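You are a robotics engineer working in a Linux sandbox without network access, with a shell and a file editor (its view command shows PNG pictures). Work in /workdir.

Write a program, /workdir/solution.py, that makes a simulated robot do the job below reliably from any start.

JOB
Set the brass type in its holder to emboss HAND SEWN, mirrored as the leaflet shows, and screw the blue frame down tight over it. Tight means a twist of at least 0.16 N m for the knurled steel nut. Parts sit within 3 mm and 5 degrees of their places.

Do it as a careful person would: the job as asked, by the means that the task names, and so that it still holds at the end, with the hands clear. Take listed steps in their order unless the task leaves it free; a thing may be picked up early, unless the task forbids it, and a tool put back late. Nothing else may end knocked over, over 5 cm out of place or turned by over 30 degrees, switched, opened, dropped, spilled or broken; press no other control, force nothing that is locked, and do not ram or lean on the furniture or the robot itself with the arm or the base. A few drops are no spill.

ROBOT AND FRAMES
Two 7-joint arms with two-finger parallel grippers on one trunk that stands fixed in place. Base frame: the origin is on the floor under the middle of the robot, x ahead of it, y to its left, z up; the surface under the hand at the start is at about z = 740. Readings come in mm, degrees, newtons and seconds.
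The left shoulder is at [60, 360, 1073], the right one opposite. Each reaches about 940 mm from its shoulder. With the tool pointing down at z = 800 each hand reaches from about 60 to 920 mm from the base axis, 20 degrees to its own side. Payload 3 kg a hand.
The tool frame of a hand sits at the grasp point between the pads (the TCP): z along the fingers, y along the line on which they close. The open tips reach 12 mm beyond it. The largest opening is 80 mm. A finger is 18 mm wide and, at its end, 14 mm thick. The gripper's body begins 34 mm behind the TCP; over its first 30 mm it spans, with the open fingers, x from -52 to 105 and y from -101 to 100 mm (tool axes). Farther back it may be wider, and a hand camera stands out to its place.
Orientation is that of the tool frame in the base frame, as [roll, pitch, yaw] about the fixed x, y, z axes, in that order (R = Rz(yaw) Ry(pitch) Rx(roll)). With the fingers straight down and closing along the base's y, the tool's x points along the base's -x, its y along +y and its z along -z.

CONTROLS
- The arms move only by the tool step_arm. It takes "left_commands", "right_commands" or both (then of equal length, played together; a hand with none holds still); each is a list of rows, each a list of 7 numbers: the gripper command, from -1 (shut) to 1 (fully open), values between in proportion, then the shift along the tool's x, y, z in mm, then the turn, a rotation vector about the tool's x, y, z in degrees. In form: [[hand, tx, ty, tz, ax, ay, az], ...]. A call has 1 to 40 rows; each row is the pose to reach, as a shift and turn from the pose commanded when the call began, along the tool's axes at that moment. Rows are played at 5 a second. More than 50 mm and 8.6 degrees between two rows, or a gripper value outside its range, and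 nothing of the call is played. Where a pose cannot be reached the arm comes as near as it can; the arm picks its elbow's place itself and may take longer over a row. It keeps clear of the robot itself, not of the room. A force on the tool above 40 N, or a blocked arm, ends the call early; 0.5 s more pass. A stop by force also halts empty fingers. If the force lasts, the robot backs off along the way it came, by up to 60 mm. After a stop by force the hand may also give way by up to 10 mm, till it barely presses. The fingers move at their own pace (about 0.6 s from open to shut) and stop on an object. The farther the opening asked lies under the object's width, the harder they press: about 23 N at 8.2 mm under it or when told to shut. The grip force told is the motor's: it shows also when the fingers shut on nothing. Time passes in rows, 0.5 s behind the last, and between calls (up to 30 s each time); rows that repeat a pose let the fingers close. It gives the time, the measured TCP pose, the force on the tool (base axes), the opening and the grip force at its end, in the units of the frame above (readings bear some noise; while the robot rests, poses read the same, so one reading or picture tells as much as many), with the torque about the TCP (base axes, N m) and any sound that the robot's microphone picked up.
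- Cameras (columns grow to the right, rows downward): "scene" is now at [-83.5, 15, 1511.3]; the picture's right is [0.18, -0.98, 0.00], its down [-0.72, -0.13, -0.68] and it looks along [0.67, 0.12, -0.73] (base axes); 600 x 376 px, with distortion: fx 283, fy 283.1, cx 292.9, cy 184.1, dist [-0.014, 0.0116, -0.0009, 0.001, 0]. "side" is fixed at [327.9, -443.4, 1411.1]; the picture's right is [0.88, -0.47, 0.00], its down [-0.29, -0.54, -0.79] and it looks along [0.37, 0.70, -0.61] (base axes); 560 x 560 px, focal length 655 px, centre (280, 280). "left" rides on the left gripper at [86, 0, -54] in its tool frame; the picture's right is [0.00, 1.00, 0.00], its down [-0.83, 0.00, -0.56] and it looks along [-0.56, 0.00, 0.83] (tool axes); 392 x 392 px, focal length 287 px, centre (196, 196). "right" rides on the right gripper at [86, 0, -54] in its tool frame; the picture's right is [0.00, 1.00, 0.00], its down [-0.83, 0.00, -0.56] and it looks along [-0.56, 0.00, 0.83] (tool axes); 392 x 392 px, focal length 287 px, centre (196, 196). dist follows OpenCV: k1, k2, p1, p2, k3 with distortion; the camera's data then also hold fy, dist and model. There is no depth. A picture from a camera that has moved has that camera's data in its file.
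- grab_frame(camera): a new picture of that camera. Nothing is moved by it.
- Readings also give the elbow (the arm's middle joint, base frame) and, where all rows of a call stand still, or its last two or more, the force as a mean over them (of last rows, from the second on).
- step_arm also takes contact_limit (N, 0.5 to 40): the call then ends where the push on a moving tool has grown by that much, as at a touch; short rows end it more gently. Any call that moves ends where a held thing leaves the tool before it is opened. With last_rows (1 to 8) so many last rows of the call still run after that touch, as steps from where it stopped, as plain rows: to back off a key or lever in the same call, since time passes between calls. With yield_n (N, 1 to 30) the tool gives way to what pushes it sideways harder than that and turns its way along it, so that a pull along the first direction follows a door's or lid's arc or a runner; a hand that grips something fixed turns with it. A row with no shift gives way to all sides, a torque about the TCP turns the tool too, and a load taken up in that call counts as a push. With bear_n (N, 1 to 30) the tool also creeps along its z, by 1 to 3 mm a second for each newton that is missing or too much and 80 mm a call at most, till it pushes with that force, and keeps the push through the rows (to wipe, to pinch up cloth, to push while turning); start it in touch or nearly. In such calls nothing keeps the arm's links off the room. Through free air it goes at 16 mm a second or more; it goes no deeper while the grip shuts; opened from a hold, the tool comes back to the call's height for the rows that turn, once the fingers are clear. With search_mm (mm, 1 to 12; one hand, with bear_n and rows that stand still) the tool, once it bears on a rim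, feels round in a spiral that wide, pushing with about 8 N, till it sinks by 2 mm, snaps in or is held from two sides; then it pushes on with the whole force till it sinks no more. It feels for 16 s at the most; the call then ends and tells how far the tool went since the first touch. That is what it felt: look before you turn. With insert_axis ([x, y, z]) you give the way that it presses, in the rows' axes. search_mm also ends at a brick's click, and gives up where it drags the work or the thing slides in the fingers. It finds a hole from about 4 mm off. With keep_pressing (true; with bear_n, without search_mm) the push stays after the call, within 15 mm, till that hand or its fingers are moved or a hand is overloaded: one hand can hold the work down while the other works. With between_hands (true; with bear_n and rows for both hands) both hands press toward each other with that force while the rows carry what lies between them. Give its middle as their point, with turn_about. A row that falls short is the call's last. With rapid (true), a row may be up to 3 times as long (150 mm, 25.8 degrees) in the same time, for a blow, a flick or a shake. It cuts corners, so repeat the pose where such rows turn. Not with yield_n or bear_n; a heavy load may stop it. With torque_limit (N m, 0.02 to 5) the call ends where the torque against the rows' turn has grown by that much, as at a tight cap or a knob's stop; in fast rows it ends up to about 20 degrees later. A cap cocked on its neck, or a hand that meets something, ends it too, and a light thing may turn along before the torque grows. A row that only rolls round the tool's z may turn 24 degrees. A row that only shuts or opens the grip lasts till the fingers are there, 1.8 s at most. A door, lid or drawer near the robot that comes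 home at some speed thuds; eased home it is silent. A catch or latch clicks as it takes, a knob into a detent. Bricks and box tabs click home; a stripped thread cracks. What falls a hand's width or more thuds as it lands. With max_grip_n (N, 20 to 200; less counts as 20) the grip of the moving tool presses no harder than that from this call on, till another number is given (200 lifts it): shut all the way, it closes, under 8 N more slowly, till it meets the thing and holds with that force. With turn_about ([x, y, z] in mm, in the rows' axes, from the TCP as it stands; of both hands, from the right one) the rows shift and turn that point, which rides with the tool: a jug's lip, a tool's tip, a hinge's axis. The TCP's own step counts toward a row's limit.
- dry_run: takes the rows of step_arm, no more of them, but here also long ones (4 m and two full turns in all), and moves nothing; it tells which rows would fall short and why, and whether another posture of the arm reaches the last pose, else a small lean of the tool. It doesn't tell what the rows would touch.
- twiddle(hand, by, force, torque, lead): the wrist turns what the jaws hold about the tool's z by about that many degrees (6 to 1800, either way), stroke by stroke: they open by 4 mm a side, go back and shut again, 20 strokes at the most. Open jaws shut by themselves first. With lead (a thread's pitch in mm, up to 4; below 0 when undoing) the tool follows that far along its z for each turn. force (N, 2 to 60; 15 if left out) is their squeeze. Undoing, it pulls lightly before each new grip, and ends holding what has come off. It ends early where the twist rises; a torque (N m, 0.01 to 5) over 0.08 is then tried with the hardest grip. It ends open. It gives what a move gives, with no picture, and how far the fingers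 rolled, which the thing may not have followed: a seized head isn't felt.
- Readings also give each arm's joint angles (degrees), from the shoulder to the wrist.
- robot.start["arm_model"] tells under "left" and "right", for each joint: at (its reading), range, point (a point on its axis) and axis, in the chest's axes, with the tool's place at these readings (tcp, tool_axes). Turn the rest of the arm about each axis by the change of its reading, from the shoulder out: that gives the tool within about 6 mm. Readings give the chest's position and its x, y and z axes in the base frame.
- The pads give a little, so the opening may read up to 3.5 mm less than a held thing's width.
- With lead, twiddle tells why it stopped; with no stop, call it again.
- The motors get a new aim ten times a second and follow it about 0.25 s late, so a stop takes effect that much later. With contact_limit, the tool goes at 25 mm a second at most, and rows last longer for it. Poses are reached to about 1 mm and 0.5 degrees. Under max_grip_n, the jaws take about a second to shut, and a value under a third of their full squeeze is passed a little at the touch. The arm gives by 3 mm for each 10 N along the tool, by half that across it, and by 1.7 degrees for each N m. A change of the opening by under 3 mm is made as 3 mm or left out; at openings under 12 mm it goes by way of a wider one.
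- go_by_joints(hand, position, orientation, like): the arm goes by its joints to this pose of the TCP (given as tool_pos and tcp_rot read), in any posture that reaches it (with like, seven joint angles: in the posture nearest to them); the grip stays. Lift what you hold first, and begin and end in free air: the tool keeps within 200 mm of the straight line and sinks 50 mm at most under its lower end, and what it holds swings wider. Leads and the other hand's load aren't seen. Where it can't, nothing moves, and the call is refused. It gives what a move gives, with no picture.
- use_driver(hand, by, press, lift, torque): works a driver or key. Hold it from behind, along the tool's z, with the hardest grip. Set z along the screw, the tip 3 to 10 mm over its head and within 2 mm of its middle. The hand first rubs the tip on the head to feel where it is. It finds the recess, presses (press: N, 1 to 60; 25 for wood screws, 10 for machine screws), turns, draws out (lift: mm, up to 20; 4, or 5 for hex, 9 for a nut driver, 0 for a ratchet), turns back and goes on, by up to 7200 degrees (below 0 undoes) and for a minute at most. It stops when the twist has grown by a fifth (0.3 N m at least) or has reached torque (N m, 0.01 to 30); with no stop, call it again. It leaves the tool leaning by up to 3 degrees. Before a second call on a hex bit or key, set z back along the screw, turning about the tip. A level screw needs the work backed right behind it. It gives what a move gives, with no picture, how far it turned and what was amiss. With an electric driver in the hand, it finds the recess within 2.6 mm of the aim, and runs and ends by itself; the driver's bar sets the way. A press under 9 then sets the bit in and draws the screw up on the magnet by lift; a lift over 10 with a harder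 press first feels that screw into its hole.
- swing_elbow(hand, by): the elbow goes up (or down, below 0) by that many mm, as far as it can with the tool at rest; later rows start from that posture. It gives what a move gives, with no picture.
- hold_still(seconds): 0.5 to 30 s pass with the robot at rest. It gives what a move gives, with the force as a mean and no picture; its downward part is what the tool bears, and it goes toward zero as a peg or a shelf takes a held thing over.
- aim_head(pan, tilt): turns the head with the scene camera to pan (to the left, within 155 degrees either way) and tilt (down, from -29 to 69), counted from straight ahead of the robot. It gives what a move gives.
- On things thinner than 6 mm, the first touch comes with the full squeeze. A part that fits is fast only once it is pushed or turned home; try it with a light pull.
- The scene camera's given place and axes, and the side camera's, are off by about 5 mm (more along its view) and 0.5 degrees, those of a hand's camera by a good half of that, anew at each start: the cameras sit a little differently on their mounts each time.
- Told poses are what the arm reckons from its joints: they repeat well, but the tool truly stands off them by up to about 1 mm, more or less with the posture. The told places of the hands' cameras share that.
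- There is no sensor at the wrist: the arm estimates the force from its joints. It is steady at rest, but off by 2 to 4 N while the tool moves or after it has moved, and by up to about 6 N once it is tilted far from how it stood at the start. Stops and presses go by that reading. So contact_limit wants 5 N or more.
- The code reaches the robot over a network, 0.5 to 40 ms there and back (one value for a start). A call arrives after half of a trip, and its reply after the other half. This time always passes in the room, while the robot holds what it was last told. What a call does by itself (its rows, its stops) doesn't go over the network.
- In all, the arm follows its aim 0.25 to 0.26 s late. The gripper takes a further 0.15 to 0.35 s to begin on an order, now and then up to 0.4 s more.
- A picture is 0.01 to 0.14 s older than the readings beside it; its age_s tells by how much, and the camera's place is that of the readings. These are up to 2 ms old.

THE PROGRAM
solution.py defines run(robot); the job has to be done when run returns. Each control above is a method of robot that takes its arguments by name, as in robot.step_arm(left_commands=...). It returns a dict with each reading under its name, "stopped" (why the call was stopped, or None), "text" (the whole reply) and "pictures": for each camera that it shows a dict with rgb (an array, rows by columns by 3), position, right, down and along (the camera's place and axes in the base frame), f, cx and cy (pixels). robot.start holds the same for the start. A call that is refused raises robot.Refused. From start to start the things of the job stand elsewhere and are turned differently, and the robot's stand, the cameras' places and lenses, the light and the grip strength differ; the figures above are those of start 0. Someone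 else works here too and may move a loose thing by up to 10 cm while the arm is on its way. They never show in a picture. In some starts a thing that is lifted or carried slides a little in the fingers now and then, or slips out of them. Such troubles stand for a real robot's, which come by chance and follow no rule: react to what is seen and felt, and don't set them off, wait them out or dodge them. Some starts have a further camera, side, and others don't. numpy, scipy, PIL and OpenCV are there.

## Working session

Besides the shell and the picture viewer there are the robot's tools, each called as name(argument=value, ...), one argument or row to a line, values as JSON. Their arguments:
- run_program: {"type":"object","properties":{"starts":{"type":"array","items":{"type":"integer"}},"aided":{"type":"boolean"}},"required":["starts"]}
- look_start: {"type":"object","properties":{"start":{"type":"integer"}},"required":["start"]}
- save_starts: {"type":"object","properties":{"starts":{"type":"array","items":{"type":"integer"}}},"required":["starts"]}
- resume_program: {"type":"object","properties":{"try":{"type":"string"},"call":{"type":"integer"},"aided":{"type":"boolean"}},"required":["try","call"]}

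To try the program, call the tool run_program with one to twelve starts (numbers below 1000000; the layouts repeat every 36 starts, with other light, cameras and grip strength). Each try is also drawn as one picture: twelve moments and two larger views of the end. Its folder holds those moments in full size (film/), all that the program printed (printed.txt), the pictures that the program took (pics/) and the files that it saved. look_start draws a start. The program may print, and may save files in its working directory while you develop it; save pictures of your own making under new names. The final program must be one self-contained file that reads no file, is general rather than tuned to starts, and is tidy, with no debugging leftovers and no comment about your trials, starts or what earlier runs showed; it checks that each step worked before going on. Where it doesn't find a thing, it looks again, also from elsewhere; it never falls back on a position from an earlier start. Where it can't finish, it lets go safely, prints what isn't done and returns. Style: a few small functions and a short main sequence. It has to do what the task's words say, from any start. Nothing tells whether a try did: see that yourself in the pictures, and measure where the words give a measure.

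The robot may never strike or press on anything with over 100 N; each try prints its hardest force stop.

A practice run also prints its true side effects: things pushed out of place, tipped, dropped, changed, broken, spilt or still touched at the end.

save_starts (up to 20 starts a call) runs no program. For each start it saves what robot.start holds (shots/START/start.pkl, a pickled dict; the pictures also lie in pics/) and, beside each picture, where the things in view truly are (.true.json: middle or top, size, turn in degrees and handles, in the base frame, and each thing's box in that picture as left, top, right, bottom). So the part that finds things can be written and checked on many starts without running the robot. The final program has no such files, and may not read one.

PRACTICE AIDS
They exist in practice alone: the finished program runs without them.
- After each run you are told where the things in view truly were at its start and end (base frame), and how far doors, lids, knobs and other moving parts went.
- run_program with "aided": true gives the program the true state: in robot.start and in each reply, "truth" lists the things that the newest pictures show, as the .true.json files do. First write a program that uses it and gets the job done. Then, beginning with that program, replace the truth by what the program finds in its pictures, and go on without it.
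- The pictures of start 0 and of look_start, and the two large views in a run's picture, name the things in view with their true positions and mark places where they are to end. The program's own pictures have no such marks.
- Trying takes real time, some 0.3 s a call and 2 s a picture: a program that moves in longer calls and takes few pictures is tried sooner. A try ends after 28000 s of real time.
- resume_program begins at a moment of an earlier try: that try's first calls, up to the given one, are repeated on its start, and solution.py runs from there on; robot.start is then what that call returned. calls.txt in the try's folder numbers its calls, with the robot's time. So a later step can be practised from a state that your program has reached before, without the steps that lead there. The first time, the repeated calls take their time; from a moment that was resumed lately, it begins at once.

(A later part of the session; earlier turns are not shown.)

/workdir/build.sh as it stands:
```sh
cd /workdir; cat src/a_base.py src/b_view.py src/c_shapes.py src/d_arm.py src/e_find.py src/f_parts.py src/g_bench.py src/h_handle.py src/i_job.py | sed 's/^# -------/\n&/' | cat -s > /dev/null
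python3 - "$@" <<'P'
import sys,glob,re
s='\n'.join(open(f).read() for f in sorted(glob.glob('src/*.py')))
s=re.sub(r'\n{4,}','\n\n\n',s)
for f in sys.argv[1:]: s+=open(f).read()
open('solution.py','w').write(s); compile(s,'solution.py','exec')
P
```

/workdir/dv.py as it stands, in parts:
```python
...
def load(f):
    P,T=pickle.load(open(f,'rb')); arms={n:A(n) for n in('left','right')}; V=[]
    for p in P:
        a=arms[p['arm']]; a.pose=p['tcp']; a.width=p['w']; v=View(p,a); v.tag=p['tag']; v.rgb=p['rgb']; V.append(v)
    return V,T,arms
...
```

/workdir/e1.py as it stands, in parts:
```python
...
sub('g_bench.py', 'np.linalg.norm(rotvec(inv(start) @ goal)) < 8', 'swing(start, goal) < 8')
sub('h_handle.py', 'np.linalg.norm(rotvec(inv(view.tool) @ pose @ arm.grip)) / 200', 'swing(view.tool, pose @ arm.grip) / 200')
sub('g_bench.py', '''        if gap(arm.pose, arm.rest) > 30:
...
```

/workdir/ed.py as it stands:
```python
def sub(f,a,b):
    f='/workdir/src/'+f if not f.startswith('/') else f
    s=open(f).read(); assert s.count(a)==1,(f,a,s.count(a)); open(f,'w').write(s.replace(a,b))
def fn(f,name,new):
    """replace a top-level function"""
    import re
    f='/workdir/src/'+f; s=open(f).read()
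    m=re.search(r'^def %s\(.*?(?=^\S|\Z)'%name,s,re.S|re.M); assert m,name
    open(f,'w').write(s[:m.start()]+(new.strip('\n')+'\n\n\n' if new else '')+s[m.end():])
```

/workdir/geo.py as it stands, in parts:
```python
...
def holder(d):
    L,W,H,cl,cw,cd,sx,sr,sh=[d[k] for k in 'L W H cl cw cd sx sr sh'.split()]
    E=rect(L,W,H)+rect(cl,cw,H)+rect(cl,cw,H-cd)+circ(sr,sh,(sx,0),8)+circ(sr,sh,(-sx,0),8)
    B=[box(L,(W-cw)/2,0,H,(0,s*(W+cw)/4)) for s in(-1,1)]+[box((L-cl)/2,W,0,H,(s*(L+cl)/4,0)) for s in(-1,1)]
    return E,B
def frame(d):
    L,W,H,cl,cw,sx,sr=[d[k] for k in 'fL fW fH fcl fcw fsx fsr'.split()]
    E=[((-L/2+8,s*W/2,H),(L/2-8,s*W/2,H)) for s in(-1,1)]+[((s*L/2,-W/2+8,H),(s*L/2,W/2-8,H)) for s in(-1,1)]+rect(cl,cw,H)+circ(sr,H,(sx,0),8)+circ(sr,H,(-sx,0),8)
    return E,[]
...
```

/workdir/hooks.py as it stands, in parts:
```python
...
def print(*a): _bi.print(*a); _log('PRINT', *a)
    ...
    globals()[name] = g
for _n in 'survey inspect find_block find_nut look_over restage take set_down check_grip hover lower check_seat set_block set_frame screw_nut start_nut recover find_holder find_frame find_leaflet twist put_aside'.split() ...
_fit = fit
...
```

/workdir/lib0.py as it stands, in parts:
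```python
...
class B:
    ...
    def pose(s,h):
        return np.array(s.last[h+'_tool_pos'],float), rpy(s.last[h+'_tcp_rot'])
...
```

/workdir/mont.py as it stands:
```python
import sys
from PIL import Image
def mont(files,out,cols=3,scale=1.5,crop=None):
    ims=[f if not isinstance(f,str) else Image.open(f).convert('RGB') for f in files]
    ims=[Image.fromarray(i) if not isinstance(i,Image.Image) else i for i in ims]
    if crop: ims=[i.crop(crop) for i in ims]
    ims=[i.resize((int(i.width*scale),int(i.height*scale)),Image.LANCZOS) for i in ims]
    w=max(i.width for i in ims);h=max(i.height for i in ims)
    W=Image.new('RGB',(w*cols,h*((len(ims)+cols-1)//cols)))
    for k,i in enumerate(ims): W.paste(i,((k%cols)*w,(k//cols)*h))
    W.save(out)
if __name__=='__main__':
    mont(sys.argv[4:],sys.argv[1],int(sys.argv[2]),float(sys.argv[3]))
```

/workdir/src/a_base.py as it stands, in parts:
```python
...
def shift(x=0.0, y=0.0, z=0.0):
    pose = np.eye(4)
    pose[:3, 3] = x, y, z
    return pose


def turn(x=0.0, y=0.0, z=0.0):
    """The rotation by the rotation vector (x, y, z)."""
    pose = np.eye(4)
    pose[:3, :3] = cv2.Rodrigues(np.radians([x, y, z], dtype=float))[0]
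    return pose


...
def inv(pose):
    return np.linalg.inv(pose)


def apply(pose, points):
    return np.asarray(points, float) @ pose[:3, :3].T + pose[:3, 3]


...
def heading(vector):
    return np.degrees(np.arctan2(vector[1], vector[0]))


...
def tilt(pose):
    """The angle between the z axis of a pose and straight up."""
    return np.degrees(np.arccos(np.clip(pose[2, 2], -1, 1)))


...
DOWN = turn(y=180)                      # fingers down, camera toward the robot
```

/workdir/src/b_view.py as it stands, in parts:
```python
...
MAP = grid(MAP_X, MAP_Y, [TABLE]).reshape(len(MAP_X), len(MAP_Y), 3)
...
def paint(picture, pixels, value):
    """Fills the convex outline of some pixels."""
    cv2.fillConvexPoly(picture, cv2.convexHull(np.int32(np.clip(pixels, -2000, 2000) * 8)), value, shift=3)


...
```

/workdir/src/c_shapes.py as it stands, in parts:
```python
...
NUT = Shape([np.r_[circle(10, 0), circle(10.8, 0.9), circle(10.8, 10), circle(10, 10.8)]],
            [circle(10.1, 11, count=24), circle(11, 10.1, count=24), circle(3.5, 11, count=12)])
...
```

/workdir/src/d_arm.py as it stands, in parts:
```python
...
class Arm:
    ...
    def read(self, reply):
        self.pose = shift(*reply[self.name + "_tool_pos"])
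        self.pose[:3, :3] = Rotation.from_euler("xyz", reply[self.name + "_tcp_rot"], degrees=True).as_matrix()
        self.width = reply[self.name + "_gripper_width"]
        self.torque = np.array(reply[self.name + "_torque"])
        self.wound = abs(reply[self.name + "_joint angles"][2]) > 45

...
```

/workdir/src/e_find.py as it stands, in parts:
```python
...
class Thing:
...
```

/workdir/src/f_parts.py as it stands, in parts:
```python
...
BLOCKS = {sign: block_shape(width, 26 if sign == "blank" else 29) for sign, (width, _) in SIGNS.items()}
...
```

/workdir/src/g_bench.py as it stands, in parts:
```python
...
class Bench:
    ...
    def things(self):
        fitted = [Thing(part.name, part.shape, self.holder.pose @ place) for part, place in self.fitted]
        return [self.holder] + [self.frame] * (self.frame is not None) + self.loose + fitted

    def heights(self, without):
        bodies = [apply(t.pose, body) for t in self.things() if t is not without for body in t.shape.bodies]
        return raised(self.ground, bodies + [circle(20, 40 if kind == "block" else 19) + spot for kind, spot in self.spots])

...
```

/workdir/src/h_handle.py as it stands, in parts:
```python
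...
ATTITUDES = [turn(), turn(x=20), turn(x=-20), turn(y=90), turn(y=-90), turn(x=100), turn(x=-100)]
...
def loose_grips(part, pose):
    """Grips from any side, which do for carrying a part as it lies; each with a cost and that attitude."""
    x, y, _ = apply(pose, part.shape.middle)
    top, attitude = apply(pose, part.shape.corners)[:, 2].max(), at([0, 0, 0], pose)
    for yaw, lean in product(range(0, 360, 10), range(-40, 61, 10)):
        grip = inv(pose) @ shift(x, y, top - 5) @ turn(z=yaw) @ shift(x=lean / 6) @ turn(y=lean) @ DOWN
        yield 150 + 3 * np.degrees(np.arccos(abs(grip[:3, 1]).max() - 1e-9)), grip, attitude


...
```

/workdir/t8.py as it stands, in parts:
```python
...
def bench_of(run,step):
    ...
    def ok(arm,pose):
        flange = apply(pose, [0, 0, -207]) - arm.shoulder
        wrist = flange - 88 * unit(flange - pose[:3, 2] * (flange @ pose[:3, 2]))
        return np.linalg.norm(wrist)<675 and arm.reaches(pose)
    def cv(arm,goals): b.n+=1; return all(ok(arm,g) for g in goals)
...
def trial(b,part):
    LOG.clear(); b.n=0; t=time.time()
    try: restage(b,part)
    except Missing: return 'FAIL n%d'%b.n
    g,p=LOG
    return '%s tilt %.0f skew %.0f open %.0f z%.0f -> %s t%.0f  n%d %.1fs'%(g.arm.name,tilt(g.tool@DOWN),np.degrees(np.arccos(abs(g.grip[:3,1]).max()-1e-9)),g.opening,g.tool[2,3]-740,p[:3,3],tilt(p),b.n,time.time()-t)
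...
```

```bash
cd /workdir && export OMP_NUM_THREADS=1 OPENBLAS_NUM_THREADS=1 && sed -i 's/<675 and/<716 and/; s/    try: restage(b,part)/    ok=restage(b,part)/; s/    except Missing: return/    if not ok: return/' t8.py && sed -n 1083,1101p runs/021_start151/log.txt | cut -c1-150 | grep -v " \. " ; cat dv.py | head -50; cat > t21.py <<'E'
exec(open('t8.py').read().split("if __name__")[0])
b=bench_of('runs/021_start151',11)
print(b.frame.pose[:3,3],heading(b.frame.pose[:,0]),b.holder.pose[:3,3],heading(b.holder.pose[:,0]))
P=pickle.load(open('runs/021_start151/pics.pkl','rb'))
for t in P[-1]['truth']: print(t['name'],t['centre'],t['yaw'],t['tilt'])
ims=[cv2.imdecode(p['rgb'],1)[...,::-1] for p in P[-3:]]
cv2.imwrite('v.png',np.hstack(ims))
E
python3 t21.py
```

```text
 575.2 #386  PRINT Trying again: the diamond slipped out of the fingers
 575.2 #386  recover  the diamond slipped out of the fingers
 578.0 #388   look_over  [598.2  31.7 836.1]
 580.2 #391    pic 103
 582.4 #393    pic 104
 582.4 #393   look_over -> ( )
 582.4 #393  set_block  10
 582.4 #393   inspect  block [610.  30. 740.]
 585.6 #396    pic 105
 587.4 #398    pic 106
 587.4 #398    find_block [610.  30. 740.] ( )
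 587.4 #398    find_block -> unread<[606.9  15.2   7.1] y-11.7 t90.0>
 587.4 #398   restage  unread<[606.9  15.2   7.1] y-11.7 t90.0>
"""offline helpers"""
import pickle,glob,time,os,sys
from types import SimpleNamespace as NS
from mont import mont
for f in ['a_base','b_view','c_shapes','e_find','f_parts']:
    if os.path.exists(f'/workdir/src/{f}.py'): exec(compile(open(f'/workdir/src/{f}.py').read(),f'src/{f}.py','exec'))
np.set_printoptions(precision=2,suppress=True,linewidth=170)
class A:
    def __init__(s,n): s.name=n; s.lens=np.eye(4); s.balance=None
def load(f):
    P,T=pickle.load(open(f,'rb')); arms={n:A(n) for n in('left','right')}; V=[]
    for p in P:
        a=arms[p['arm']]; a.pose=p['tcp']; a.width=p['w']; v=View(p,a); v.tag=p['tag']; v.rgb=p['rgb']; V.append(v)
    return V,T,arms
def classes(v):
    im=np.zeros(v.free.shape+(3,),np.uint8)
    for m,c in((v.table,(0,90,0)),(v.grey,(170,170,170)),(v.blue,(0,0,255)),(v.wood,(200,0,0)),(v.brass,(255,230,0)),(v.dark,(90,0,90))): im[m]=c
    im[v.free==0]//=3
    return im
def overlay(v,items,K=4,size=100,centre=None,reach=2):
    im=cv2.resize(v.rgb,None,fx=K,fy=K,interpolation=cv2.INTER_CUBIC)
    for shape,pose in items:
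        pts,_,off,st=find_edges(shape,pose,v,reach)
        for u,o,s in zip(v.project(pts),off,st): cv2.circle(im,tuple(int(a) for a in (u+.5)*K),1+(K>4),(0,255,255) if s*np.exp(-o*o)>.4 else (255,0,0),-1)
    if size is None: return im
    c=v.project(apply(items[0][1],[0,0,12]) if centre is None else centre); c=np.clip(c,size/2,392-size/2).astype(int)
    return im[(c[1]-size//2)*K:(c[1]+size//2)*K,(c[0]-size//2)*K:(c[0]+size//2)*K]
RUNS=sorted(glob.glob('/workdir/runs/01[2-4]_start*/data.pkl'))
def loadrun(d):
    P=pickle.load(open(d+'/pics.pkl','rb')); arms={n:A(n) for n in('left','right')}; V=[]
    for p in P:
        p['rgb']=cv2.imdecode(p['rgb'],1)
        a=arms[p['arm']]; b=A(a.name); b.balance=a.balance; b.pose=p['tcp']; b.width=p['w']; b.lens=P[-1]['lens'] if P[-1]['arm']==p['arm'] else p['lens']
        v=View(p,b); a.balance=b.balance; v.rgb=p['rgb']; v.p=p; V.append(v)
    return V
def showfits(v,K=4,size=None,centre=None):
    im=cv2.resize(v.rgb,None,fx=K,fy=K,interpolation=cv2.INTER_CUBIC)
    for pts,pose in v.p['fits']:
        for u in v.project(apply(pose,pts)): cv2.circle(im,tuple(int(a) for a in (u+.5)*K),1,(255,0,0),-1)
    if size is None: return im
    c=v.project(np.array(centre,float)); c=np.clip(c,size/2,392-size/2).astype(int)
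    return im[(c[1]-size//2)*K:(c[1]+size//2)*K,(c[0]-size//2)*K:(c[0]+size//2)*K]
[576.6 156.8 754. ] -91.24510007542736 [678.8 155.7 740. ] -95.73246015114718
type holder [726.0, 151.0, 758.0] -96.0 0
diamond type block [687.0, 241.0, 768.0] 84.0 0
letter n type block [675.0, 123.0, 768.0] -96.0 0
letter w type block [684.0, 205.0, 768.0] -96.0 0
letter e type block [682.0, 185.0, 768.0] -96.0 0
letter s type block [680.0, 169.0, 768.0] -96.0 0
blank space block [678.0, 155.0, 765.0] 84.0 0
letter d type block [677.0, 140.0, 768.0] -96.0 0
letter n type block [686.0, 225.0, 768.0] -96.0 0
letter a type block [673.0, 106.0, 768.0] -96.0 0
letter h type block [671.0, 88.0, 768.0] -96.0 0
diamond type block [611.0, 30.0, 747.0] 75.0 90
blue clamp frame [575.0, 157.0, 756.0] -92.0 0
knurled steel nut [788.0, -58.0, 745.0] -146.0 0
knurled steel nut [456.0, -110.0, 745.0] 99.0 0
frame rest [576.0, 157.0, 747.0] -91.0 0
```

View /workdir/v.png

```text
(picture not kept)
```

```bash
cd /workdir && export OMP_NUM_THREADS=1 OPENBLAS_NUM_THREADS=1 && python3 - <<'E'
from ed import *
sub('h_handle.py','''    for yaw, lean in product(range(0, 360, 10), range(-40, 61, 10)):
        grip = inv(pose) @ shift(x, y, top - 5) @ turn(z=yaw) @ shift(x=lean / 6) @ turn(y=lean) @ DOWN
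        yield 150 + 3 * np.degrees(np.arccos(abs(grip[:3, 1]).max() - 1e-9)), grip, attitude
''','''    for yaw, lean, aside in product(range(0, 360, 10), range(-40, 61, 10), (0, -8, 8)):
        grip = inv(pose) @ shift(x, y, top - 5) @ turn(z=yaw) @ shift(x=lean / 6 + aside) @ turn(y=lean) @ DOWN
        yield 150 + 6 * abs(aside) + 3 * np.degrees(np.arccos(abs(grip[:3, 1]).max() - 1e-9)), grip, attitude
''')
E
cat > t22.py <<'E'
exec(open('t8.py').read().split("if __name__")[0])
b=bench_of('runs/021_start151',11)
sh=BLOCKS['diamond']
pose=shift(606.9,15.2,747.1)@turn(z=75)@turn(y=90); print(apply(pose,sh.middle))
b.loose=[p for p in b.loose if p.name=='nut']
p=Thing('unread',sh,pose); b.loose.append(p); print(trial(b,p))
rng=np.random.default_rng(int(sys.argv[1])); n=f=0
for s in (151,154,159,158):
    b=bench_of(f'runs/021_start{s}',5); H=b.heights(None); i=0
    while i<14:
        nm=rng.choice(['nut','D','blank','W','diamond']); sh=NUT if nm=='nut' else BLOCKS[nm]
        att=turn() if nm=='nut' else (ATTITUDES[:1]+ATTITUDES[3:]+[turn(x=180)])[rng.integers(6)]
        t=rng.choice(b.things()[:2]*3+b.loose[:4]); pos=t.middle+np.r_[rng.uniform(-170,170,2),0]; pos[2]=740
        pose=turn(z=rng.uniform(0,360))@att; pose=shift(*pos-apply(pose,sh.middle)*[1,1,0]-[0,0,apply(pose,sh.corners)[:,2].min()-.3])@pose
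        m=np.zeros_like(H); paint(m,(apply(pose,sh.corners)-MAP[0,0])[:,1::-1],1)
        if H[m>0].max()>8.5 or np.ptp(H[m>0])>0: continue
        pose=shift(z=H[m>0].max())@pose
        if H[cv2.dilate(m,np.ones((17,17)))>0].max()<9: continue
        i+=1; p=Thing(nm,sh,pose); b.loose.append(p); r=trial(b,p); n+=1; f+='FAIL' in r
        if 'FAIL' in r or 'skew 0' not in r: print(s,nm,p.middle,round(tilt(pose)),r)
        b.loose.pop()
print(n,f)
E
timeout 570 python3 t22.py 0
```

```text
[610.7  29.3 747.1]
left tilt 0 skew 5 open 39 z13 -> [406.4  12.1 747.3] t90  n2 0.7s
151 blank [654.5 302.2 746.1] 90 left tilt 30 skew 12 open 39 z17 -> [404.9   9.1 746.3] t90  n2 0.8s
151 nut [728.1 233.7 745.7] 0 left tilt 0 skew 30 open 31 z14 -> [392.5   5.  740. ] t0  n2 0.1s
151 nut [635.7  95.  745.7] 0 left tilt 30 skew 4 open 31 z17 -> [392.5   5.  740.3] t0  n2 0.3s
151 nut [730.6 249.2 745.7] 0 left tilt 0 skew 30 open 31 z14 -> [392.5   5.  740. ] t0  n2 0.1s
151 nut [787.  173.9 745.7] 0 FAIL n0
151 blank [715.4 429.2 760.9] 100 left tilt 0 skew 10 open 39 z31 -> [404.8   9.  755.4] t100  n2 0.6s
151 diamond [621.8  88.3 752.9] 100 left tilt 10 skew 6 open 26 z34 -> [406.2   9.5 755.6] t100  n2 0.6s
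151 diamond [815.1 128.8 752.9] 100 left tilt 0 skew 11 open 42 z23 -> [406.2   9.5 755.6] t100  n2 0.6s
151 blank [630.3 230.5 746.1] 90 left tilt 0 skew 6 open 38 z13 -> [404.9   9.1 746.3] t90  n2 0.6s
154 nut [565.8 305.1 745.7] 0 left tilt 0 skew 38 open 31 z13 -> [410.   32.5 740.3] t0  n2 0.4s
154 D [627.5 463.7 760.9] 100 left tilt 30 skew 11 open 42 z44 -> [418.9  43.8 755.6] t100  n2 0.6s
154 blank [776.  144.1 752.9] 0 left tilt 30 skew 4 open 36 z24 -> [410.   32.5 740. ] t0  n2 0.2s
154 diamond [705.3 218.2 754.4] 180 left tilt 40 skew 2 open 36 z35 -> [410.   32.5 769.2] t180  n2 0.6s
159 nut [798.7 124.6 745.7] 0 left tilt 0 skew 30 open 31 z14 -> [395.   67.5 740. ] t0  n2 0.1s
159 nut [624.  423.4 753.7] 0 left tilt 0 skew 30 open 31 z22 -> [395.   67.5 740. ] t0  n2 0.1s
159 nut [590.4 307.3 745.7] 0 left tilt 0 skew 30 open 31 z14 -> [395.   67.5 740. ] t0  n2 0.1s
159 blank [658.7 295.5 752.9] 180 left tilt 0 skew 2 open 36 z20 -> [395.   67.5 766.2] t180  n6 1.1s
159 D [450.5   8.  752.9] 100 left tilt 0 skew 10 open 42 z23 -> [403.5  79.1 755.6] t100  n2 0.6sTraceback (most recent call last):
  File "/workdir/t22.py", line 9, in <module>
    b=bench_of(f'runs/021_start{s}',5); H=b.heights(None); i=0
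  File "<string>", line 11, in bench_of
FileNotFoundError: [Errno 2] No such file or directory: 'runs/021_start158/state5.z'
```

```bash
cd /workdir && sed -i 's/lower check_seat set_block/lower seated set_block/' hooks.py && bash build.sh hooks.py && python3 -m pyflakes solution.py 2>/dev/null | head
```

```text
(no output)
```

run_program(
  starts=[203,204,205,207,208,211,212,214,215,183,191,198],
  aided=true,
)

```text
start 203: the program ran to its end; ended at 923 s after 566 calls; force stops 0; side effects: none; picture: runs/022_start203/film.png
truly, at the start (base frame, mm): type holder middle [708.0, 212.0, 758.0], turned -93.0 degrees; diamond type block middle [578.0, 497.0, 764.0], turned 50.0 degrees; letter n type block middle [721.0, 528.0, 764.0], turned 169.0 degrees; letter w type block middle [788.0, 394.0, 756.0], turned 140.0 degrees; letter e type block middle [568.0, 21.0, 764.0], turned 110.0 degrees; letter s type block middle [516.0, 403.0, 756.0], turned 115.0 degrees; blank space block middle [483.0, 441.0, 753.0], turned 86.0 degrees; letter d type block middle [489.0, -81.0, 756.0], turned -148.0 degrees; letter n type block middle [460.0, 164.0, 756.0], turned -94.0 degrees; letter a type block middle [709.0, -64.0, 764.0], turned -151.0 degrees; letter h type block middle [538.0, 565.0, 756.0], turned -141.0 degrees; diamond type block middle [786.0, 27.0, 756.0], turned 79.0 degrees; blue clamp frame middle [566.0, 207.0, 756.0], turned -92.0 degrees; knurled steel nut middle [447.0, -127.0, 745.0], turned -19.0 degrees; knurled steel nut middle [799.0, -171.0, 745.0], turned 16.0 degrees; letter m type block middle [569.0, -52.0, 764.0], turned -90.0 degrees
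truly, at the end (base frame, mm): type holder middle [705.0, 210.0, 758.0], turned -93.0 degrees; diamond type block middle [662.0, 298.0, 768.0], turned -93.0 degrees; letter n type block middle [655.0, 181.0, 768.0], turned 87.0 degrees; letter w type block middle [660.0, 262.0, 768.0], turned -93.0 degrees; letter e type block middle [659.0, 242.0, 768.0], turned -93.0 degrees; letter s type block middle [658.0, 226.0, 768.0], turned -93.0 degrees; blank space block middle [657.0, 212.0, 765.0], turned 87.0 degrees; letter d type block middle [656.0, 198.0, 768.0], turned -93.0 degrees; letter n type block middle [661.0, 283.0, 768.0], turned -93.0 degrees; letter a type block middle [655.0, 163.0, 768.0], turned -93.0 degrees; letter h type block middle [653.0, 145.0, 768.0], turned 87.0 degrees; diamond type block middle [652.0, 128.0, 768.0], turned -93.0 degrees; blue clamp frame middle [657.0, 212.0, 765.0], turned -93.0 degrees; knurled steel nut middle [664.0, 341.0, 773.0], turned 98.0 degrees; knurled steel nut middle [650.0, 85.0, 773.0], turned 42.0 degrees; bare handle rod middle [615.0, -520.0, 860.0], turned -90.0 degrees
t 922.8 calls 566 pics 101 cpu 39

start 204: the program ran to its end; ended at 1038 s after 655 calls; force stops 0; side effects: none; picture: runs/022_start204/film.png
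truly, at the start (base frame, mm): type holder middle [645.0, 156.0, 758.0], turned -84.0 degrees; diamond type block middle [520.0, 470.0, 764.0], turned -119.0 degrees; letter n type block middle [508.0, 559.0, 756.0], turned -161.0 degrees; letter w type block middle [595.0, 467.0, 764.0], turned -150.0 degrees; letter e type block middle [593.0, -215.0, 756.0], turned -1.0 degrees; letter s type block middle [835.0, 322.0, 756.0], turned 156.0 degrees; blank space block middle [415.0, 315.0, 753.0], turned 97.0 degrees; letter d type block middle [352.0, -164.0, 756.0], turned -8.0 degrees; letter n type block middle [369.0, 282.0, 756.0], turned 74.0 degrees; letter a type block middle [644.0, -137.0, 764.0], turned 81.0 degrees; letter h type block middle [390.0, 228.0, 756.0], turned 97.0 degrees; diamond type block middle [433.0, -23.0, 756.0], turned -145.0 degrees; blue clamp frame middle [515.0, 150.0, 756.0], turned -90.0 degrees; knurled steel nut middle [722.0, -201.0, 745.0], turned 121.0 degrees; knurled steel nut middle [529.0, -37.0, 753.0], turned 136.0 degrees; letter b type block middle [545.0, 405.0, 764.0], turned -90.0 degrees
truly, at the end (base frame, mm): type holder middle [640.0, 154.0, 758.0], turned -84.0 degrees; diamond type block middle [601.0, 64.0, 768.0], turned -84.0 degrees; letter n type block middle [596.0, 117.0, 768.0], turned 96.0 degrees; letter w type block middle [588.0, 198.0, 768.0], turned -84.0 degrees; letter e type block middle [589.0, 178.0, 768.0], turned -84.0 degrees; letter s type block middle [591.0, 162.0, 768.0], turned -84.0 degrees; blank space block middle [593.0, 148.0, 765.0], turned 96.0 degrees; letter d type block middle [594.0, 134.0, 768.0], turned -84.0 degrees; letter n type block middle [585.0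, 219.0, 768.0], turned 96.0 degrees; letter a type block middle [598.0, 99.0, 768.0], turned -84.0 degrees; letter h type block middle [600.0, 81.0, 768.0], turned 96.0 degrees; diamond type block middle [584.0, 234.0, 768.0], turned -84.0 degrees; blue clamp frame middle [593.0, 149.0, 765.0], turned -84.0 degrees; knurled steel nut middle [606.0, 21.0, 773.0], turned 68.0 degrees; knurled steel nut middle [579.0, 277.0, 773.0], turned -109.0 degrees; bare handle rod middle [565.0, -570.0, 860.0], turned -90.0 degrees
Trying again: the D slipped out of the fingers
t 1038.2 calls 655 pics 104 cpu 40

start 205: the program ran to its end; ended at 860 s after 568 calls; force stops 0; side effects: none; picture: runs/022_start205/film.png
truly, at the start (base frame, mm): type holder middle [647.0, 289.0, 758.0], turned -86.0 degrees; diamond type block middle [368.0, 427.0, 756.0], turned -146.0 degrees; letter n type block middle [727.0, 608.0, 764.0], turned 145.0 degrees; letter w type block middle [612.0, 517.0, 764.0], turned -80.0 degrees; letter e type block middle [482.0, 110.0, 756.0], turned -124.0 degrees; letter s type block middle [435.0, 435.0, 756.0], turned -27.0 degrees; blank space block middle [812.0, 532.0, 753.0], turned 176.0 degrees; letter d type block middle [691.0, -25.0, 764.0], turned -46.0 degrees; letter n type block middle [479.0, 559.0, 756.0], turned -30.0 degrees; letter a type block middle [370.0, 127.0, 756.0], turned 12.0 degrees; letter h type block middle [396.0, 513.0, 756.0], turned -100.0 degrees; diamond type block middle [519.0, -84.0, 756.0], turned -3.0 degrees; blue clamp frame middle [509.0, 291.0, 756.0], turned -90.0 degrees; knurled steel nut middle [363.0, 299.0, 745.0], turned -5.0 degrees; knurled steel nut middle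 [456.0, 67.0, 745.0], turned 157.0 degrees; letter m type block middle [545.0, 45.0, 764.0], turned -90.0 degrees
truly, at the end (base frame, mm): type holder middle [646.0, 288.0, 758.0], turned -86.0 degrees; diamond type block middle [593.0, 370.0, 768.0], turned 94.0 degrees; letter n type block middle [601.0, 252.0, 768.0], turned 94.0 degrees; letter w type block middle [595.0, 334.0, 768.0], turned -86.0 degrees; letter e type block middle [597.0, 313.0, 768.0], turned -86.0 degrees; letter s type block middle [598.0, 298.0, 768.0], turned -86.0 degrees; blank space block middle [599.0, 284.0, 765.0], turned 94.0 degrees; letter d type block middle [600.0, 269.0, 768.0], turned -86.0 degrees; letter n type block middle [594.0, 354.0, 768.0], turned -86.0 degrees; letter a type block middle [602.0, 234.0, 768.0], turned -86.0 degrees; letter h type block middle [603.0, 216.0, 768.0], turned -86.0 degrees; diamond type block middle [604.0, 200.0, 768.0], turned -86.0 degrees; blue clamp frame middle [598.0, 284.0, 765.0], turned -86.0 degrees; knurled steel nut middle [589.0, 412.0, 773.0], turned 94.0 degrees; knurled steel nut middle [608.0, 156.0, 773.0], turned -114.0 degrees; bare handle rod middle [565.0, -420.0, 860.0], turned -90.0 degrees
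t 859.9 calls 568 pics 109 cpu 39

start 207: the program ran to its end; ended at 901 s after 584 calls; force stops 0; side effects: none; picture: runs/022_start207/film.png
truly, at the start (base frame, mm): type holder middle [638.0, 256.0, 758.0], turned -91.0 degrees; diamond type block middle [459.0, 619.0, 756.0], turned 146.0 degrees; letter n type block middle [668.0, 559.0, 764.0], turned -123.0 degrees; letter w type block middle [652.0, 431.0, 764.0], turned 2.0 degrees; letter e type block middle [542.0, -126.0, 756.0], turned -143.0 degrees; letter s type block middle [740.0, 451.0, 756.0], turned -60.0 degrees; blank space block middle [619.0, 551.0, 761.0], turned 146.0 degrees; letter d type block middle [602.0, 69.0, 764.0], turned -50.0 degrees; letter n type block middle [786.0, 497.0, 756.0], turned 56.0 degrees; letter a type block middle [472.0, -125.0, 756.0], turned -9.0 degrees; letter h type block middle [351.0, 484.0, 756.0], turned 70.0 degrees; diamond type block middle [388.0, 168.0, 756.0], turned 16.0 degrees; blue clamp frame middle [499.0, 260.0, 756.0], turned -89.0 degrees; knurled steel nut middle [635.0, -117.0, 745.0], turned -94.0 degrees; knurled steel nut middle [729.0, -60.0, 745.0], turned 68.0 degrees; letter t type block middle [592.0, 6.0, 764.0], turned -92.0 degrees
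truly, at the end (base frame, mm): type holder middle [638.0, 256.0, 758.0], turned -91.0 degrees; diamond type block middle [589.0, 173.0, 768.0], turned 90.0 degrees; letter n type block middle [591.0, 326.0, 768.0], turned 89.0 degrees; letter w type block middle [591.0, 306.0, 768.0], turned -91.0 degrees; letter e type block middle [591.0, 285.0, 768.0], turned -91.0 degrees; letter s type block middle [590.0, 270.0, 768.0], turned -91.0 degrees; blank space block middle [590.0, 256.0, 765.0], turned 89.0 degrees; letter d type block middle [590.0, 241.0, 768.0], turned -91.0 degrees; letter n type block middle [590.0, 224.0, 768.0], turned -91.0 degrees; letter a type block middle [589.0, 206.0, 768.0], turned -91.0 degrees; letter h type block middle [589.0, 188.0, 768.0], turned 89.0 degrees; diamond type block middle [591.0, 342.0, 768.0], turned 89.0 degrees; blue clamp frame middle [590.0, 256.0, 765.0], turned -91.0 degrees; knurled steel nut middle [588.0, 128.0, 773.0], turned -2.0 degrees; knurled steel nut middle [592.0, 385.0, 773.0], turned 179.0 degrees; bare handle rod middle [565.0, -470.0, 860.0], turned -90.0 degrees
Trying again: the frame does not go down
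t 900.9 calls 584 pics 102 cpu 38

start 208: the program ran to its end; ended at 926 s after 582 calls; force stops 0; side effects: none; picture: runs/022_start208/film.png
truly, at the start (base frame, mm): type holder middle [680.0, 145.0, 758.0], turned -86.0 degrees; diamond type block middle [524.0, 505.0, 756.0], turned 125.0 degrees; letter n type block middle [541.0, 426.0, 764.0], turned -97.0 degrees; letter w type block middle [549.0, 348.0, 764.0], turned 22.0 degrees; letter e type block middle [485.0, -160.0, 748.0], turned -7.0 degrees; letter s type block middle [437.0, 233.0, 756.0], turned 75.0 degrees; blank space block middle [679.0, 466.0, 761.0], turned 141.0 degrees; letter d type block middle [547.0, -44.0, 764.0], turned -29.0 degrees; letter n type block middle [347.0, 274.0, 756.0], turned 7.0 degrees; letter a type block middle [742.0, -89.0, 756.0], turned -157.0 degrees; letter h type block middle [768.0, 471.0, 756.0], turned 93.0 degrees; diamond type block middle [420.0, -99.0, 756.0], turned -100.0 degrees; blue clamp frame middle [511.0, 149.0, 756.0], turned -90.0 degrees; knurled steel nut middle [417.0, 170.0, 745.0], turned -75.0 degrees; knurled steel nut middle [672.0, -144.0, 753.0], turned 78.0 degrees; letter t type block middle [605.0, -105.0, 764.0], turned -90.0 degrees
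truly, at the end (base frame, mm): type holder middle [680.0, 145.0, 758.0], turned -86.0 degrees; diamond type block middle [639.0, 57.0, 768.0], turned 95.0 degrees; letter n type block middle [627.0, 212.0, 768.0], turned -86.0 degrees; letter w type block middle [629.0, 191.0, 768.0], turned -86.0 degrees; letter e type block middle [630.0, 171.0, 768.0], turned -86.0 degrees; letter s type block middle [631.0, 155.0, 768.0], turned -86.0 degrees; blank space block middle [633.0, 141.0, 765.0], turned 94.0 degrees; letter d type block middle [634.0, 127.0, 768.0], turned -86.0 degrees; letter n type block middle [635.0, 110.0, 768.0], turned -86.0 degrees; letter a type block middle [636.0, 92.0, 768.0], turned -86.0 degrees; letter h type block middle [637.0, 74.0, 768.0], turned 94.0 degrees; diamond type block middle [626.0, 227.0, 768.0], turned -86.0 degrees; blue clamp frame middle [633.0, 141.0, 765.0], turned -86.0 degrees; knurled steel nut middle [623.0, 270.0, 773.0], turned -78.0 degrees; knurled steel nut middle [642.0, 14.0, 773.0], turned 173.0 degrees; bare handle rod middle [565.0, -570.0, 860.0], turned -90.0 degrees
Trying again: the nut does not go down
t 925.8 calls 582 pics 100 cpu 38

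start 211: the program ran to its end; ended at 1137 s after 720 calls; force stops 0; side effects: none; picture: runs/022_start211/film.png
truly, at the start (base frame, mm): type holder middle [641.0, 201.0, 758.0], turned -90.0 degrees; diamond type block middle [432.0, 508.0, 756.0], turned -154.0 degrees; letter n type block middle [518.0, 508.0, 764.0], turned -29.0 degrees; letter w type block middle [396.0, 219.0, 756.0], turned 14.0 degrees; letter e type block middle [447.0, 118.0, 756.0], turned 112.0 degrees; letter s type block middle [651.0, 466.0, 764.0], turned 137.0 degrees; blank space block middle [418.0, 284.0, 753.0], turned 15.0 degrees; letter d type block middle [351.0, -23.0, 756.0], turned 62.0 degrees; letter n type block middle [597.0, 489.0, 764.0], turned 10.0 degrees; letter a type block middle [634.0, -7.0, 764.0], turned -103.0 degrees; letter h type block middle [397.0, 108.0, 756.0], turned -87.0 degrees; diamond type block middle [513.0, -157.0, 764.0], turned 97.0 degrees; blue clamp frame middle [515.0, 200.0, 756.0], turned -90.0 degrees; knurled steel nut middle [674.0, -1.0, 753.0], turned -99.0 degrees; knurled steel nut middle [807.0, -90.0, 745.0], turned 48.0 degrees; letter b type block middle [545.0, 455.0, 764.0], turned -90.0 degrees
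truly, at the end (base frame, mm): type holder middle [640.0, 201.0, 758.0], turned -90.0 degrees; diamond type block middle [592.0, 286.0, 768.0], turned 90.0 degrees; letter n type block middle [592.0, 168.0, 768.0], turned -90.0 degrees; letter w type block middle [592.0, 250.0, 768.0], turned -90.0 degrees; letter e type block middle [592.0, 230.0, 768.0], turned -90.0 degrees; letter s type block middle [592.0, 214.0, 768.0], turned -90.0 degrees; blank space block middle [592.0, 200.0, 765.0], turned -90.0 degrees; letter d type block middle [592.0, 185.0, 768.0], turned -90.0 degrees; letter n type block middle [592.0, 271.0, 768.0], turned -90.0 degrees; letter a type block middle [592.0, 151.0, 768.0], turned -90.0 degrees; letter h type block middle [592.0, 133.0, 768.0], turned -90.0 degrees; diamond type block middle [592.0, 116.0, 768.0], turned 90.0 degrees; blue clamp frame middle [593.0, 200.0, 765.0], turned -90.0 degrees; knurled steel nut middle [592.0, 329.0, 773.0], turned 14.0 degrees; knurled steel nut middle [592.0, 72.0, 773.0], turned 14.0 degrees; bare handle rod middle [565.0, -520.0, 860.0], turned -90.0 degrees
Trying again: the D is no longer where it was
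Trying again: the frame does not sit in its place
Trying again: the nut sits aslant in the fingers
t 1136.8 calls 720 pics 119 cpu 45

start 212: the program ran to its end; ended at 1085 s after 686 calls; force stops 0; side effects: none; picture: runs/022_start212/film.png
truly, at the start (base frame, mm): type holder middle [678.0, 242.0, 758.0], turned -87.0 degrees; diamond type block middle [415.0, 269.0, 756.0], turned -113.0 degrees; letter n type block middle [471.0, 469.0, 756.0], turned -56.0 degrees; letter w type block middle [677.0, 525.0, 764.0], turned 60.0 degrees; letter e type block middle [755.0, -44.0, 756.0], turned -127.0 degrees; letter s type block middle [609.0, 487.0, 764.0], turned -77.0 degrees; blank space block middle [743.0, 517.0, 753.0], turned 148.0 degrees; letter d type block middle [393.0, 199.0, 756.0], turned -66.0 degrees; letter n type block middle [490.0, 196.0, 756.0], turned -11.0 degrees; letter a type block middle [780.0, -123.0, 756.0], turned -129.0 degrees; letter h type block middle [766.0, 425.0, 756.0], turned 134.0 degrees; diamond type block middle [555.0, -76.0, 764.0], turned -19.0 degrees; blue clamp frame middle [546.0, 262.0, 756.0], turned -89.0 degrees; knurled steel nut middle [378.0, 89.0, 745.0], turned -140.0 degrees; knurled steel nut middle [548.0, -150.0, 745.0], turned 11.0 degrees; letter m type block middle [545.0, -5.0, 764.0], turned -90.0 degrees
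truly, at the end (base frame, mm): type holder middle [677.0, 241.0, 758.0], turned -87.0 degrees; diamond type block middle [625.0, 325.0, 768.0], turned -87.0 degrees; letter n type block middle [631.0, 207.0, 768.0], turned -87.0 degrees; letter w type block middle [627.0, 289.0, 768.0], turned -87.0 degrees; letter e type block middle [628.0, 268.0, 768.0], turned -87.0 degrees; letter s type block middle [629.0, 253.0, 768.0], turned -87.0 degrees; blank space block middle [629.0, 239.0, 765.0], turned -87.0 degrees; letter d type block middle [630.0, 224.0, 768.0], turned -87.0 degrees; letter n type block middle [626.0, 309.0, 768.0], turned -87.0 degrees; letter a type block middle [632.0, 189.0, 768.0], turned -87.0 degrees; letter h type block middle [632.0, 171.0, 768.0], turned -87.0 degrees; diamond type block middle [633.0, 154.0, 768.0], turned -87.0 degrees; blue clamp frame middle [629.0, 239.0, 765.0], turned -88.0 degrees; knurled steel nut middle [624.0, 368.0, 773.0], turned -35.0 degrees; knurled steel nut middle [635.0, 111.0, 773.0], turned 113.0 degrees; bare handle rod middle [565.0, -470.0, 860.0], turned -90.0 degrees
Trying again: the blank slipped out of the fingers
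Trying again: the blank slipped out of the fingers
Trying again: the D slipped out of the fingers
Trying again: the frame is no longer where it was
t 1085.3 calls 686 pics 129 cpu 52

start 214: the program ran to its end; ended at 905 s after 561 calls; force stops 0; side effects: none; picture: runs/022_start214/film.png
truly, at the start (base frame, mm): type holder middle [732.0, 136.0, 758.0], turned -93.0 degrees; diamond type block middle [769.0, 352.0, 756.0], turned 16.0 degrees; letter n type block middle [654.0, 566.0, 756.0], turned 15.0 degrees; letter w type block middle [490.0, 107.0, 756.0], turned 47.0 degrees; letter e type block middle [583.0, -67.0, 764.0], turned 89.0 degrees; letter s type block middle [578.0, 511.0, 748.0], turned 45.0 degrees; blank space block middle [402.0, 267.0, 753.0], turned -43.0 degrees; letter d type block middle [665.0, -59.0, 764.0], turned -150.0 degrees; letter n type block middle [816.0, 406.0, 756.0], turned 87.0 degrees; letter a type block middle [430.0, 183.0, 756.0], turned 151.0 degrees; letter h type block middle [812.0, 349.0, 756.0], turned -83.0 degrees; diamond type block middle [786.0, -92.0, 756.0], turned -156.0 degrees; blue clamp frame middle [580.0, 166.0, 756.0], turned -89.0 degrees; knurled steel nut middle [494.0, -8.0, 745.0], turned -72.0 degrees; knurled steel nut middle [511.0, -85.0, 745.0], turned -177.0 degrees; letter m type block middle [595.0, -105.0, 764.0], turned -90.0 degrees
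truly, at the end (base frame, mm): type holder middle [729.0, 135.0, 758.0], turned -93.0 degrees; diamond type block middle [685.0, 222.0, 768.0], turned -93.0 degrees; letter n type block middle [680.0, 105.0, 768.0], turned -93.0 degrees; letter w type block middle [684.0, 187.0, 768.0], turned -93.0 degrees; letter e type block middle [683.0, 166.0, 768.0], turned -93.0 degrees; letter s type block middle [682.0, 151.0, 768.0], turned -93.0 degrees; blank space block middle [681.0, 137.0, 765.0], turned -93.0 degrees; letter d type block middle [681.0, 122.0, 768.0], turned -93.0 degrees; letter n type block middle [685.0, 207.0, 768.0], turned 87.0 degrees; letter a type block middle [679.0, 87.0, 768.0], turned -93.0 degrees; letter h type block middle [678.0, 69.0, 768.0], turned -93.0 degrees; diamond type block middle [677.0, 52.0, 768.0], turned 87.0 degrees; blue clamp frame middle [681.0, 138.0, 765.0], turned -93.0 degrees; knurled steel nut middle [688.0, 265.0, 773.0], turned 37.0 degrees; knurled steel nut middle [675.0, 9.0, 773.0], turned -83.0 degrees; bare handle rod middle [615.0, -570.0, 860.0], turned -90.0 degrees
t 905.4 calls 561 pics 98 cpu 38

start 215: the program ran to its end; ended at 1013 s after 649 calls; force stops 0; side effects: none; picture: runs/022_start215/film.png
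truly, at the start (base frame, mm): type holder middle [671.0, 148.0, 758.0], turned -90.0 degrees; diamond type block middle [738.0, 323.0, 756.0], turned 26.0 degrees; letter n type block middle [670.0, 381.0, 764.0], turned 77.0 degrees; letter w type block middle [434.0, 466.0, 756.0], turned 68.0 degrees; letter e type block middle [709.0, -208.0, 756.0], turned -35.0 degrees; letter s type block middle [759.0, 467.0, 756.0], turned -141.0 degrees; blank space block middle [643.0, 549.0, 753.0], turned -52.0 degrees; letter d type block middle [375.0, 2.0, 756.0], turned -173.0 degrees; letter n type block middle [399.0, 286.0, 756.0], turned 71.0 degrees; letter a type block middle [443.0, 169.0, 756.0], turned 132.0 degrees; letter h type block middle [429.0, 414.0, 756.0], turned -86.0 degrees; diamond type block middle [767.0, -50.0, 756.0], turned 42.0 degrees; blue clamp frame middle [547.0, 161.0, 756.0], turned -91.0 degrees; knurled steel nut middle [554.0, -161.0, 753.0], turned 178.0 degrees; knurled steel nut middle [703.0, -117.0, 753.0], turned -73.0 degrees; letter m type block middle [554.0, -103.0, 764.0], turned -87.0 degrees
truly, at the end (base frame, mm): type holder middle [670.0, 148.0, 758.0], turned -91.0 degrees; diamond type block middle [623.0, 234.0, 768.0], turned -91.0 degrees; letter n type block middle [623.0, 218.0, 768.0], turned 89.0 degrees; letter w type block middle [623.0, 198.0, 768.0], turned -91.0 degrees; letter e type block middle [623.0, 177.0, 768.0], turned -91.0 degrees; letter s type block middle [622.0, 162.0, 768.0], turned -91.0 degrees; blank space block middle [622.0, 148.0, 765.0], turned -91.0 degrees; letter d type block middle [622.0, 133.0, 768.0], turned -91.0 degrees; letter n type block middle [622.0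, 116.0, 768.0], turned 89.0 degrees; letter a type block middle [622.0, 98.0, 768.0], turned -91.0 degrees; letter h type block middle [622.0, 80.0, 768.0], turned -91.0 degrees; diamond type block middle [622.0, 63.0, 768.0], turned 89.0 degrees; blue clamp frame middle [623.0, 148.0, 765.0], turned -91.0 degrees; knurled steel nut middle [624.0, 277.0, 773.0], turned -62.0 degrees; knurled steel nut middle [621.0, 20.0, 773.0], turned 63.0 degrees; bare handle rod middle [565.0, -570.0, 860.0], turned -90.0 degrees
Trying again: the D slipped out of the fingers
Trying again: the D is no longer where it was
Trying again: the frame slipped out of the fingers
Trying again: the nut slipped out of the fingers
t 1012.7 calls 649 pics 120 cpu 47

start 183: the program ran to its end; ended at 978 s after 632 calls; force stops 0; side effects: none; picture: runs/022_start183/film.png
truly, at the start (base frame, mm): type holder middle [746.0, 159.0, 758.0], turned -85.0 degrees; diamond type block middle [556.0, 290.0, 756.0], turned -100.0 degrees; letter n type block middle [840.0, 344.0, 756.0], turned 35.0 degrees; letter w type block middle [901.0, 366.0, 756.0], turned -60.0 degrees; letter e type block middle [765.0, -144.0, 756.0], turned 172.0 degrees; letter s type block middle [695.0, 572.0, 756.0], turned 8.0 degrees; blank space block middle [536.0, 253.0, 753.0], turned -81.0 degrees; letter d type block middle [550.0, 195.0, 756.0], turned -99.0 degrees; letter n type block middle [499.0, 399.0, 756.0], turned -27.0 degrees; letter a type block middle [650.0, -175.0, 764.0], turned 97.0 degrees; letter h type block middle [485.0, 240.0, 756.0], turned 39.0 degrees; diamond type block middle [723.0, -156.0, 756.0], turned -67.0 degrees; blue clamp frame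 middle [615.0, 150.0, 756.0], turned -90.0 degrees; knurled steel nut middle [494.0, 185.0, 745.0], turned 103.0 degrees; knurled steel nut middle [556.0, -157.0, 753.0], turned 66.0 degrees; letter t type block middle [597.0, -116.0, 764.0], turned -108.0 degrees
truly, at the end (base frame, mm): type holder middle [746.0, 159.0, 758.0], turned -85.0 degrees; diamond type block middle [691.0, 239.0, 768.0], turned -85.0 degrees; letter n type block middle [692.0, 224.0, 768.0], turned -85.0 degrees; letter w type block middle [694.0, 203.0, 768.0], turned -85.0 degrees; letter e type block middle [696.0, 183.0, 768.0], turned -85.0 degrees; letter s type block middle [697.0, 167.0, 768.0], turned -85.0 degrees; blank space block middle [698.0, 154.0, 765.0], turned -85.0 degrees; letter d type block middle [700.0, 139.0, 768.0], turned -85.0 degrees; letter n type block middle [701.0, 122.0, 768.0], turned -85.0 degrees; letter a type block middle [703.0, 104.0, 768.0], turned -85.0 degrees; letter h type block middle [705.0, 86.0, 768.0], turned 95.0 degrees; diamond type block middle [706.0, 69.0, 768.0], turned -85.0 degrees; blue clamp frame middle [698.0, 154.0, 765.0], turned -85.0 degrees; knurled steel nut middle [687.0, 282.0, 773.0], turned -148.0 degrees; knurled steel nut middle [710.0, 26.0, 773.0], turned 161.0 degrees; bare handle rod middle [665.0, -570.0, 860.0], turned -90.0 degrees
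t 978.1 calls 632 pics 110 cpu 42

start 191: the program ran to its end; ended at 1121 s after 722 calls; force stops 0; side effects: none; picture: runs/022_start191/film.png
truly, at the start (base frame, mm): type holder middle [777.0, 241.0, 758.0], turned -93.0 degrees; diamond type block middle [586.0, 649.0, 756.0], turned 93.0 degrees; letter n type block middle [563.0, 238.0, 756.0], turned 174.0 degrees; letter w type block middle [553.0, 607.0, 756.0], turned -162.0 degrees; letter e type block middle [759.0, -63.0, 764.0], turned -126.0 degrees; letter s type block middle [578.0, 429.0, 756.0], turned 141.0 degrees; blank space block middle [773.0, 578.0, 761.0], turned 118.0 degrees; letter d type block middle [469.0, 152.0, 756.0], turned 169.0 degrees; letter n type block middle [887.0, 532.0, 756.0], turned -79.0 degrees; letter a type block middle [826.0, -40.0, 756.0], turned -177.0 degrees; letter h type block middle [920.0, 419.0, 756.0], turned 177.0 degrees; diamond type block middle [554.0, 139.0, 756.0], turned -11.0 degrees; blue clamp frame middle [617.0, 247.0, 756.0], turned -89.0 degrees; knurled steel nut middle [596.0, -126.0, 745.0], turned -27.0 degrees; knurled steel nut middle [703.0, -86.0, 753.0], turned -40.0 degrees; letter m type block middle [639.0, -11.0, 764.0], turned -89.0 degrees
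truly, at the end (base frame, mm): type holder middle [777.0, 240.0, 758.0], turned -93.0 degrees; diamond type block middle [725.0, 158.0, 768.0], turned 87.0 degrees; letter n type block middle [734.0, 313.0, 768.0], turned 87.0 degrees; letter w type block middle [732.0, 292.0, 768.0], turned -93.0 degrees; letter e type block middle [731.0, 272.0, 768.0], turned -93.0 degrees; letter s type block middle [730.0, 256.0, 768.0], turned -93.0 degrees; blank space block middle [729.0, 242.0, 765.0], turned 87.0 degrees; letter d type block middle [729.0, 227.0, 768.0], turned -93.0 degrees; letter n type block middle [728.0, 210.0, 768.0], turned -93.0 degrees; letter a type block middle [727.0, 193.0, 768.0], turned -93.0 degrees; letter h type block middle [726.0, 175.0, 768.0], turned -93.0 degrees; diamond type block middle [735.0, 328.0, 768.0], turned -93.0 degrees; blue clamp frame middle [729.0, 244.0, 765.0], turned -93.0 degrees; knurled steel nut middle [722.0, 115.0, 773.0], turned 80.0 degrees; knurled steel nut middle [737.0, 371.0, 773.0], turned 83.0 degrees; bare handle rod middle [665.0, -470.0, 860.0], turned -90.0 degrees
Trying again: the N slipped out of the fingers
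t 1121.1 calls 722 pics 111 cpu 45

start 198: the program ran to its end; ended at 830 s after 534 calls; force stops 0; side effects: none; picture: runs/022_start198/film.png
truly, at the start (base frame, mm): type holder middle [744.0, 136.0, 758.0], turned -92.0 degrees; diamond type block middle [625.0, 493.0, 764.0], turned 114.0 degrees; letter n type block middle [532.0, 180.0, 756.0], turned 48.0 degrees; letter w type block middle [557.0, 137.0, 756.0], turned -87.0 degrees; letter e type block middle [501.0, 136.0, 756.0], turned -111.0 degrees; letter s type block middle [644.0, 410.0, 764.0], turned -89.0 degrees; blank space block middle [467.0, 261.0, 753.0], turned 25.0 degrees; letter d type block middle [884.0, -82.0, 756.0], turned -5.0 degrees; letter n type block middle [556.0, 243.0, 756.0], turned -119.0 degrees; letter a type block middle [881.0, -171.0, 756.0], turned 87.0 degrees; letter h type block middle [798.0, 381.0, 756.0], turned -13.0 degrees; diamond type block middle [547.0, 12.0, 756.0], turned 14.0 degrees; blue clamp frame middle [615.0, 150.0, 756.0], turned -90.0 degrees; knurled steel nut middle [431.0, 57.0, 745.0], turned -28.0 degrees; knurled steel nut middle [504.0, 74.0, 745.0], turned 59.0 degrees; letter b type block middle [578.0, 428.0, 764.0], turned -76.0 degrees
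truly, at the end (base frame, mm): type holder middle [744.0, 135.0, 758.0], turned -92.0 degrees; diamond type block middle [694.0, 52.0, 768.0], turned 88.0 degrees; letter n type block middle [698.0, 207.0, 768.0], turned 88.0 degrees; letter w type block middle [698.0, 186.0, 768.0], turned -92.0 degrees; letter e type block middle [698.0, 166.0, 768.0], turned -92.0 degrees; letter s type block middle [697.0, 150.0, 768.0], turned -92.0 degrees; blank space block middle [696.0, 136.0, 765.0], turned -92.0 degrees; letter d type block middle [696.0, 121.0, 768.0], turned -92.0 degrees; letter n type block middle [696.0, 104.0, 768.0], turned -92.0 degrees; letter a type block middle [695.0, 86.0, 768.0], turned -92.0 degrees; letter h type block middle [695.0, 68.0, 768.0], turned -92.0 degrees; diamond type block middle [699.0, 222.0, 768.0], turned 88.0 degrees; blue clamp frame middle [697.0, 136.0, 765.0], turned -92.0 degrees; knurled steel nut middle [693.0, 8.0, 773.0], turned 66.0 degrees; knurled steel nut middle [700.0, 265.0, 773.0], turned 161.0 degrees; bare handle rod middle [665.0, -570.0, 860.0], turned -90.0 degrees
t 830.2 calls 534 pics 96 cpu 38
```

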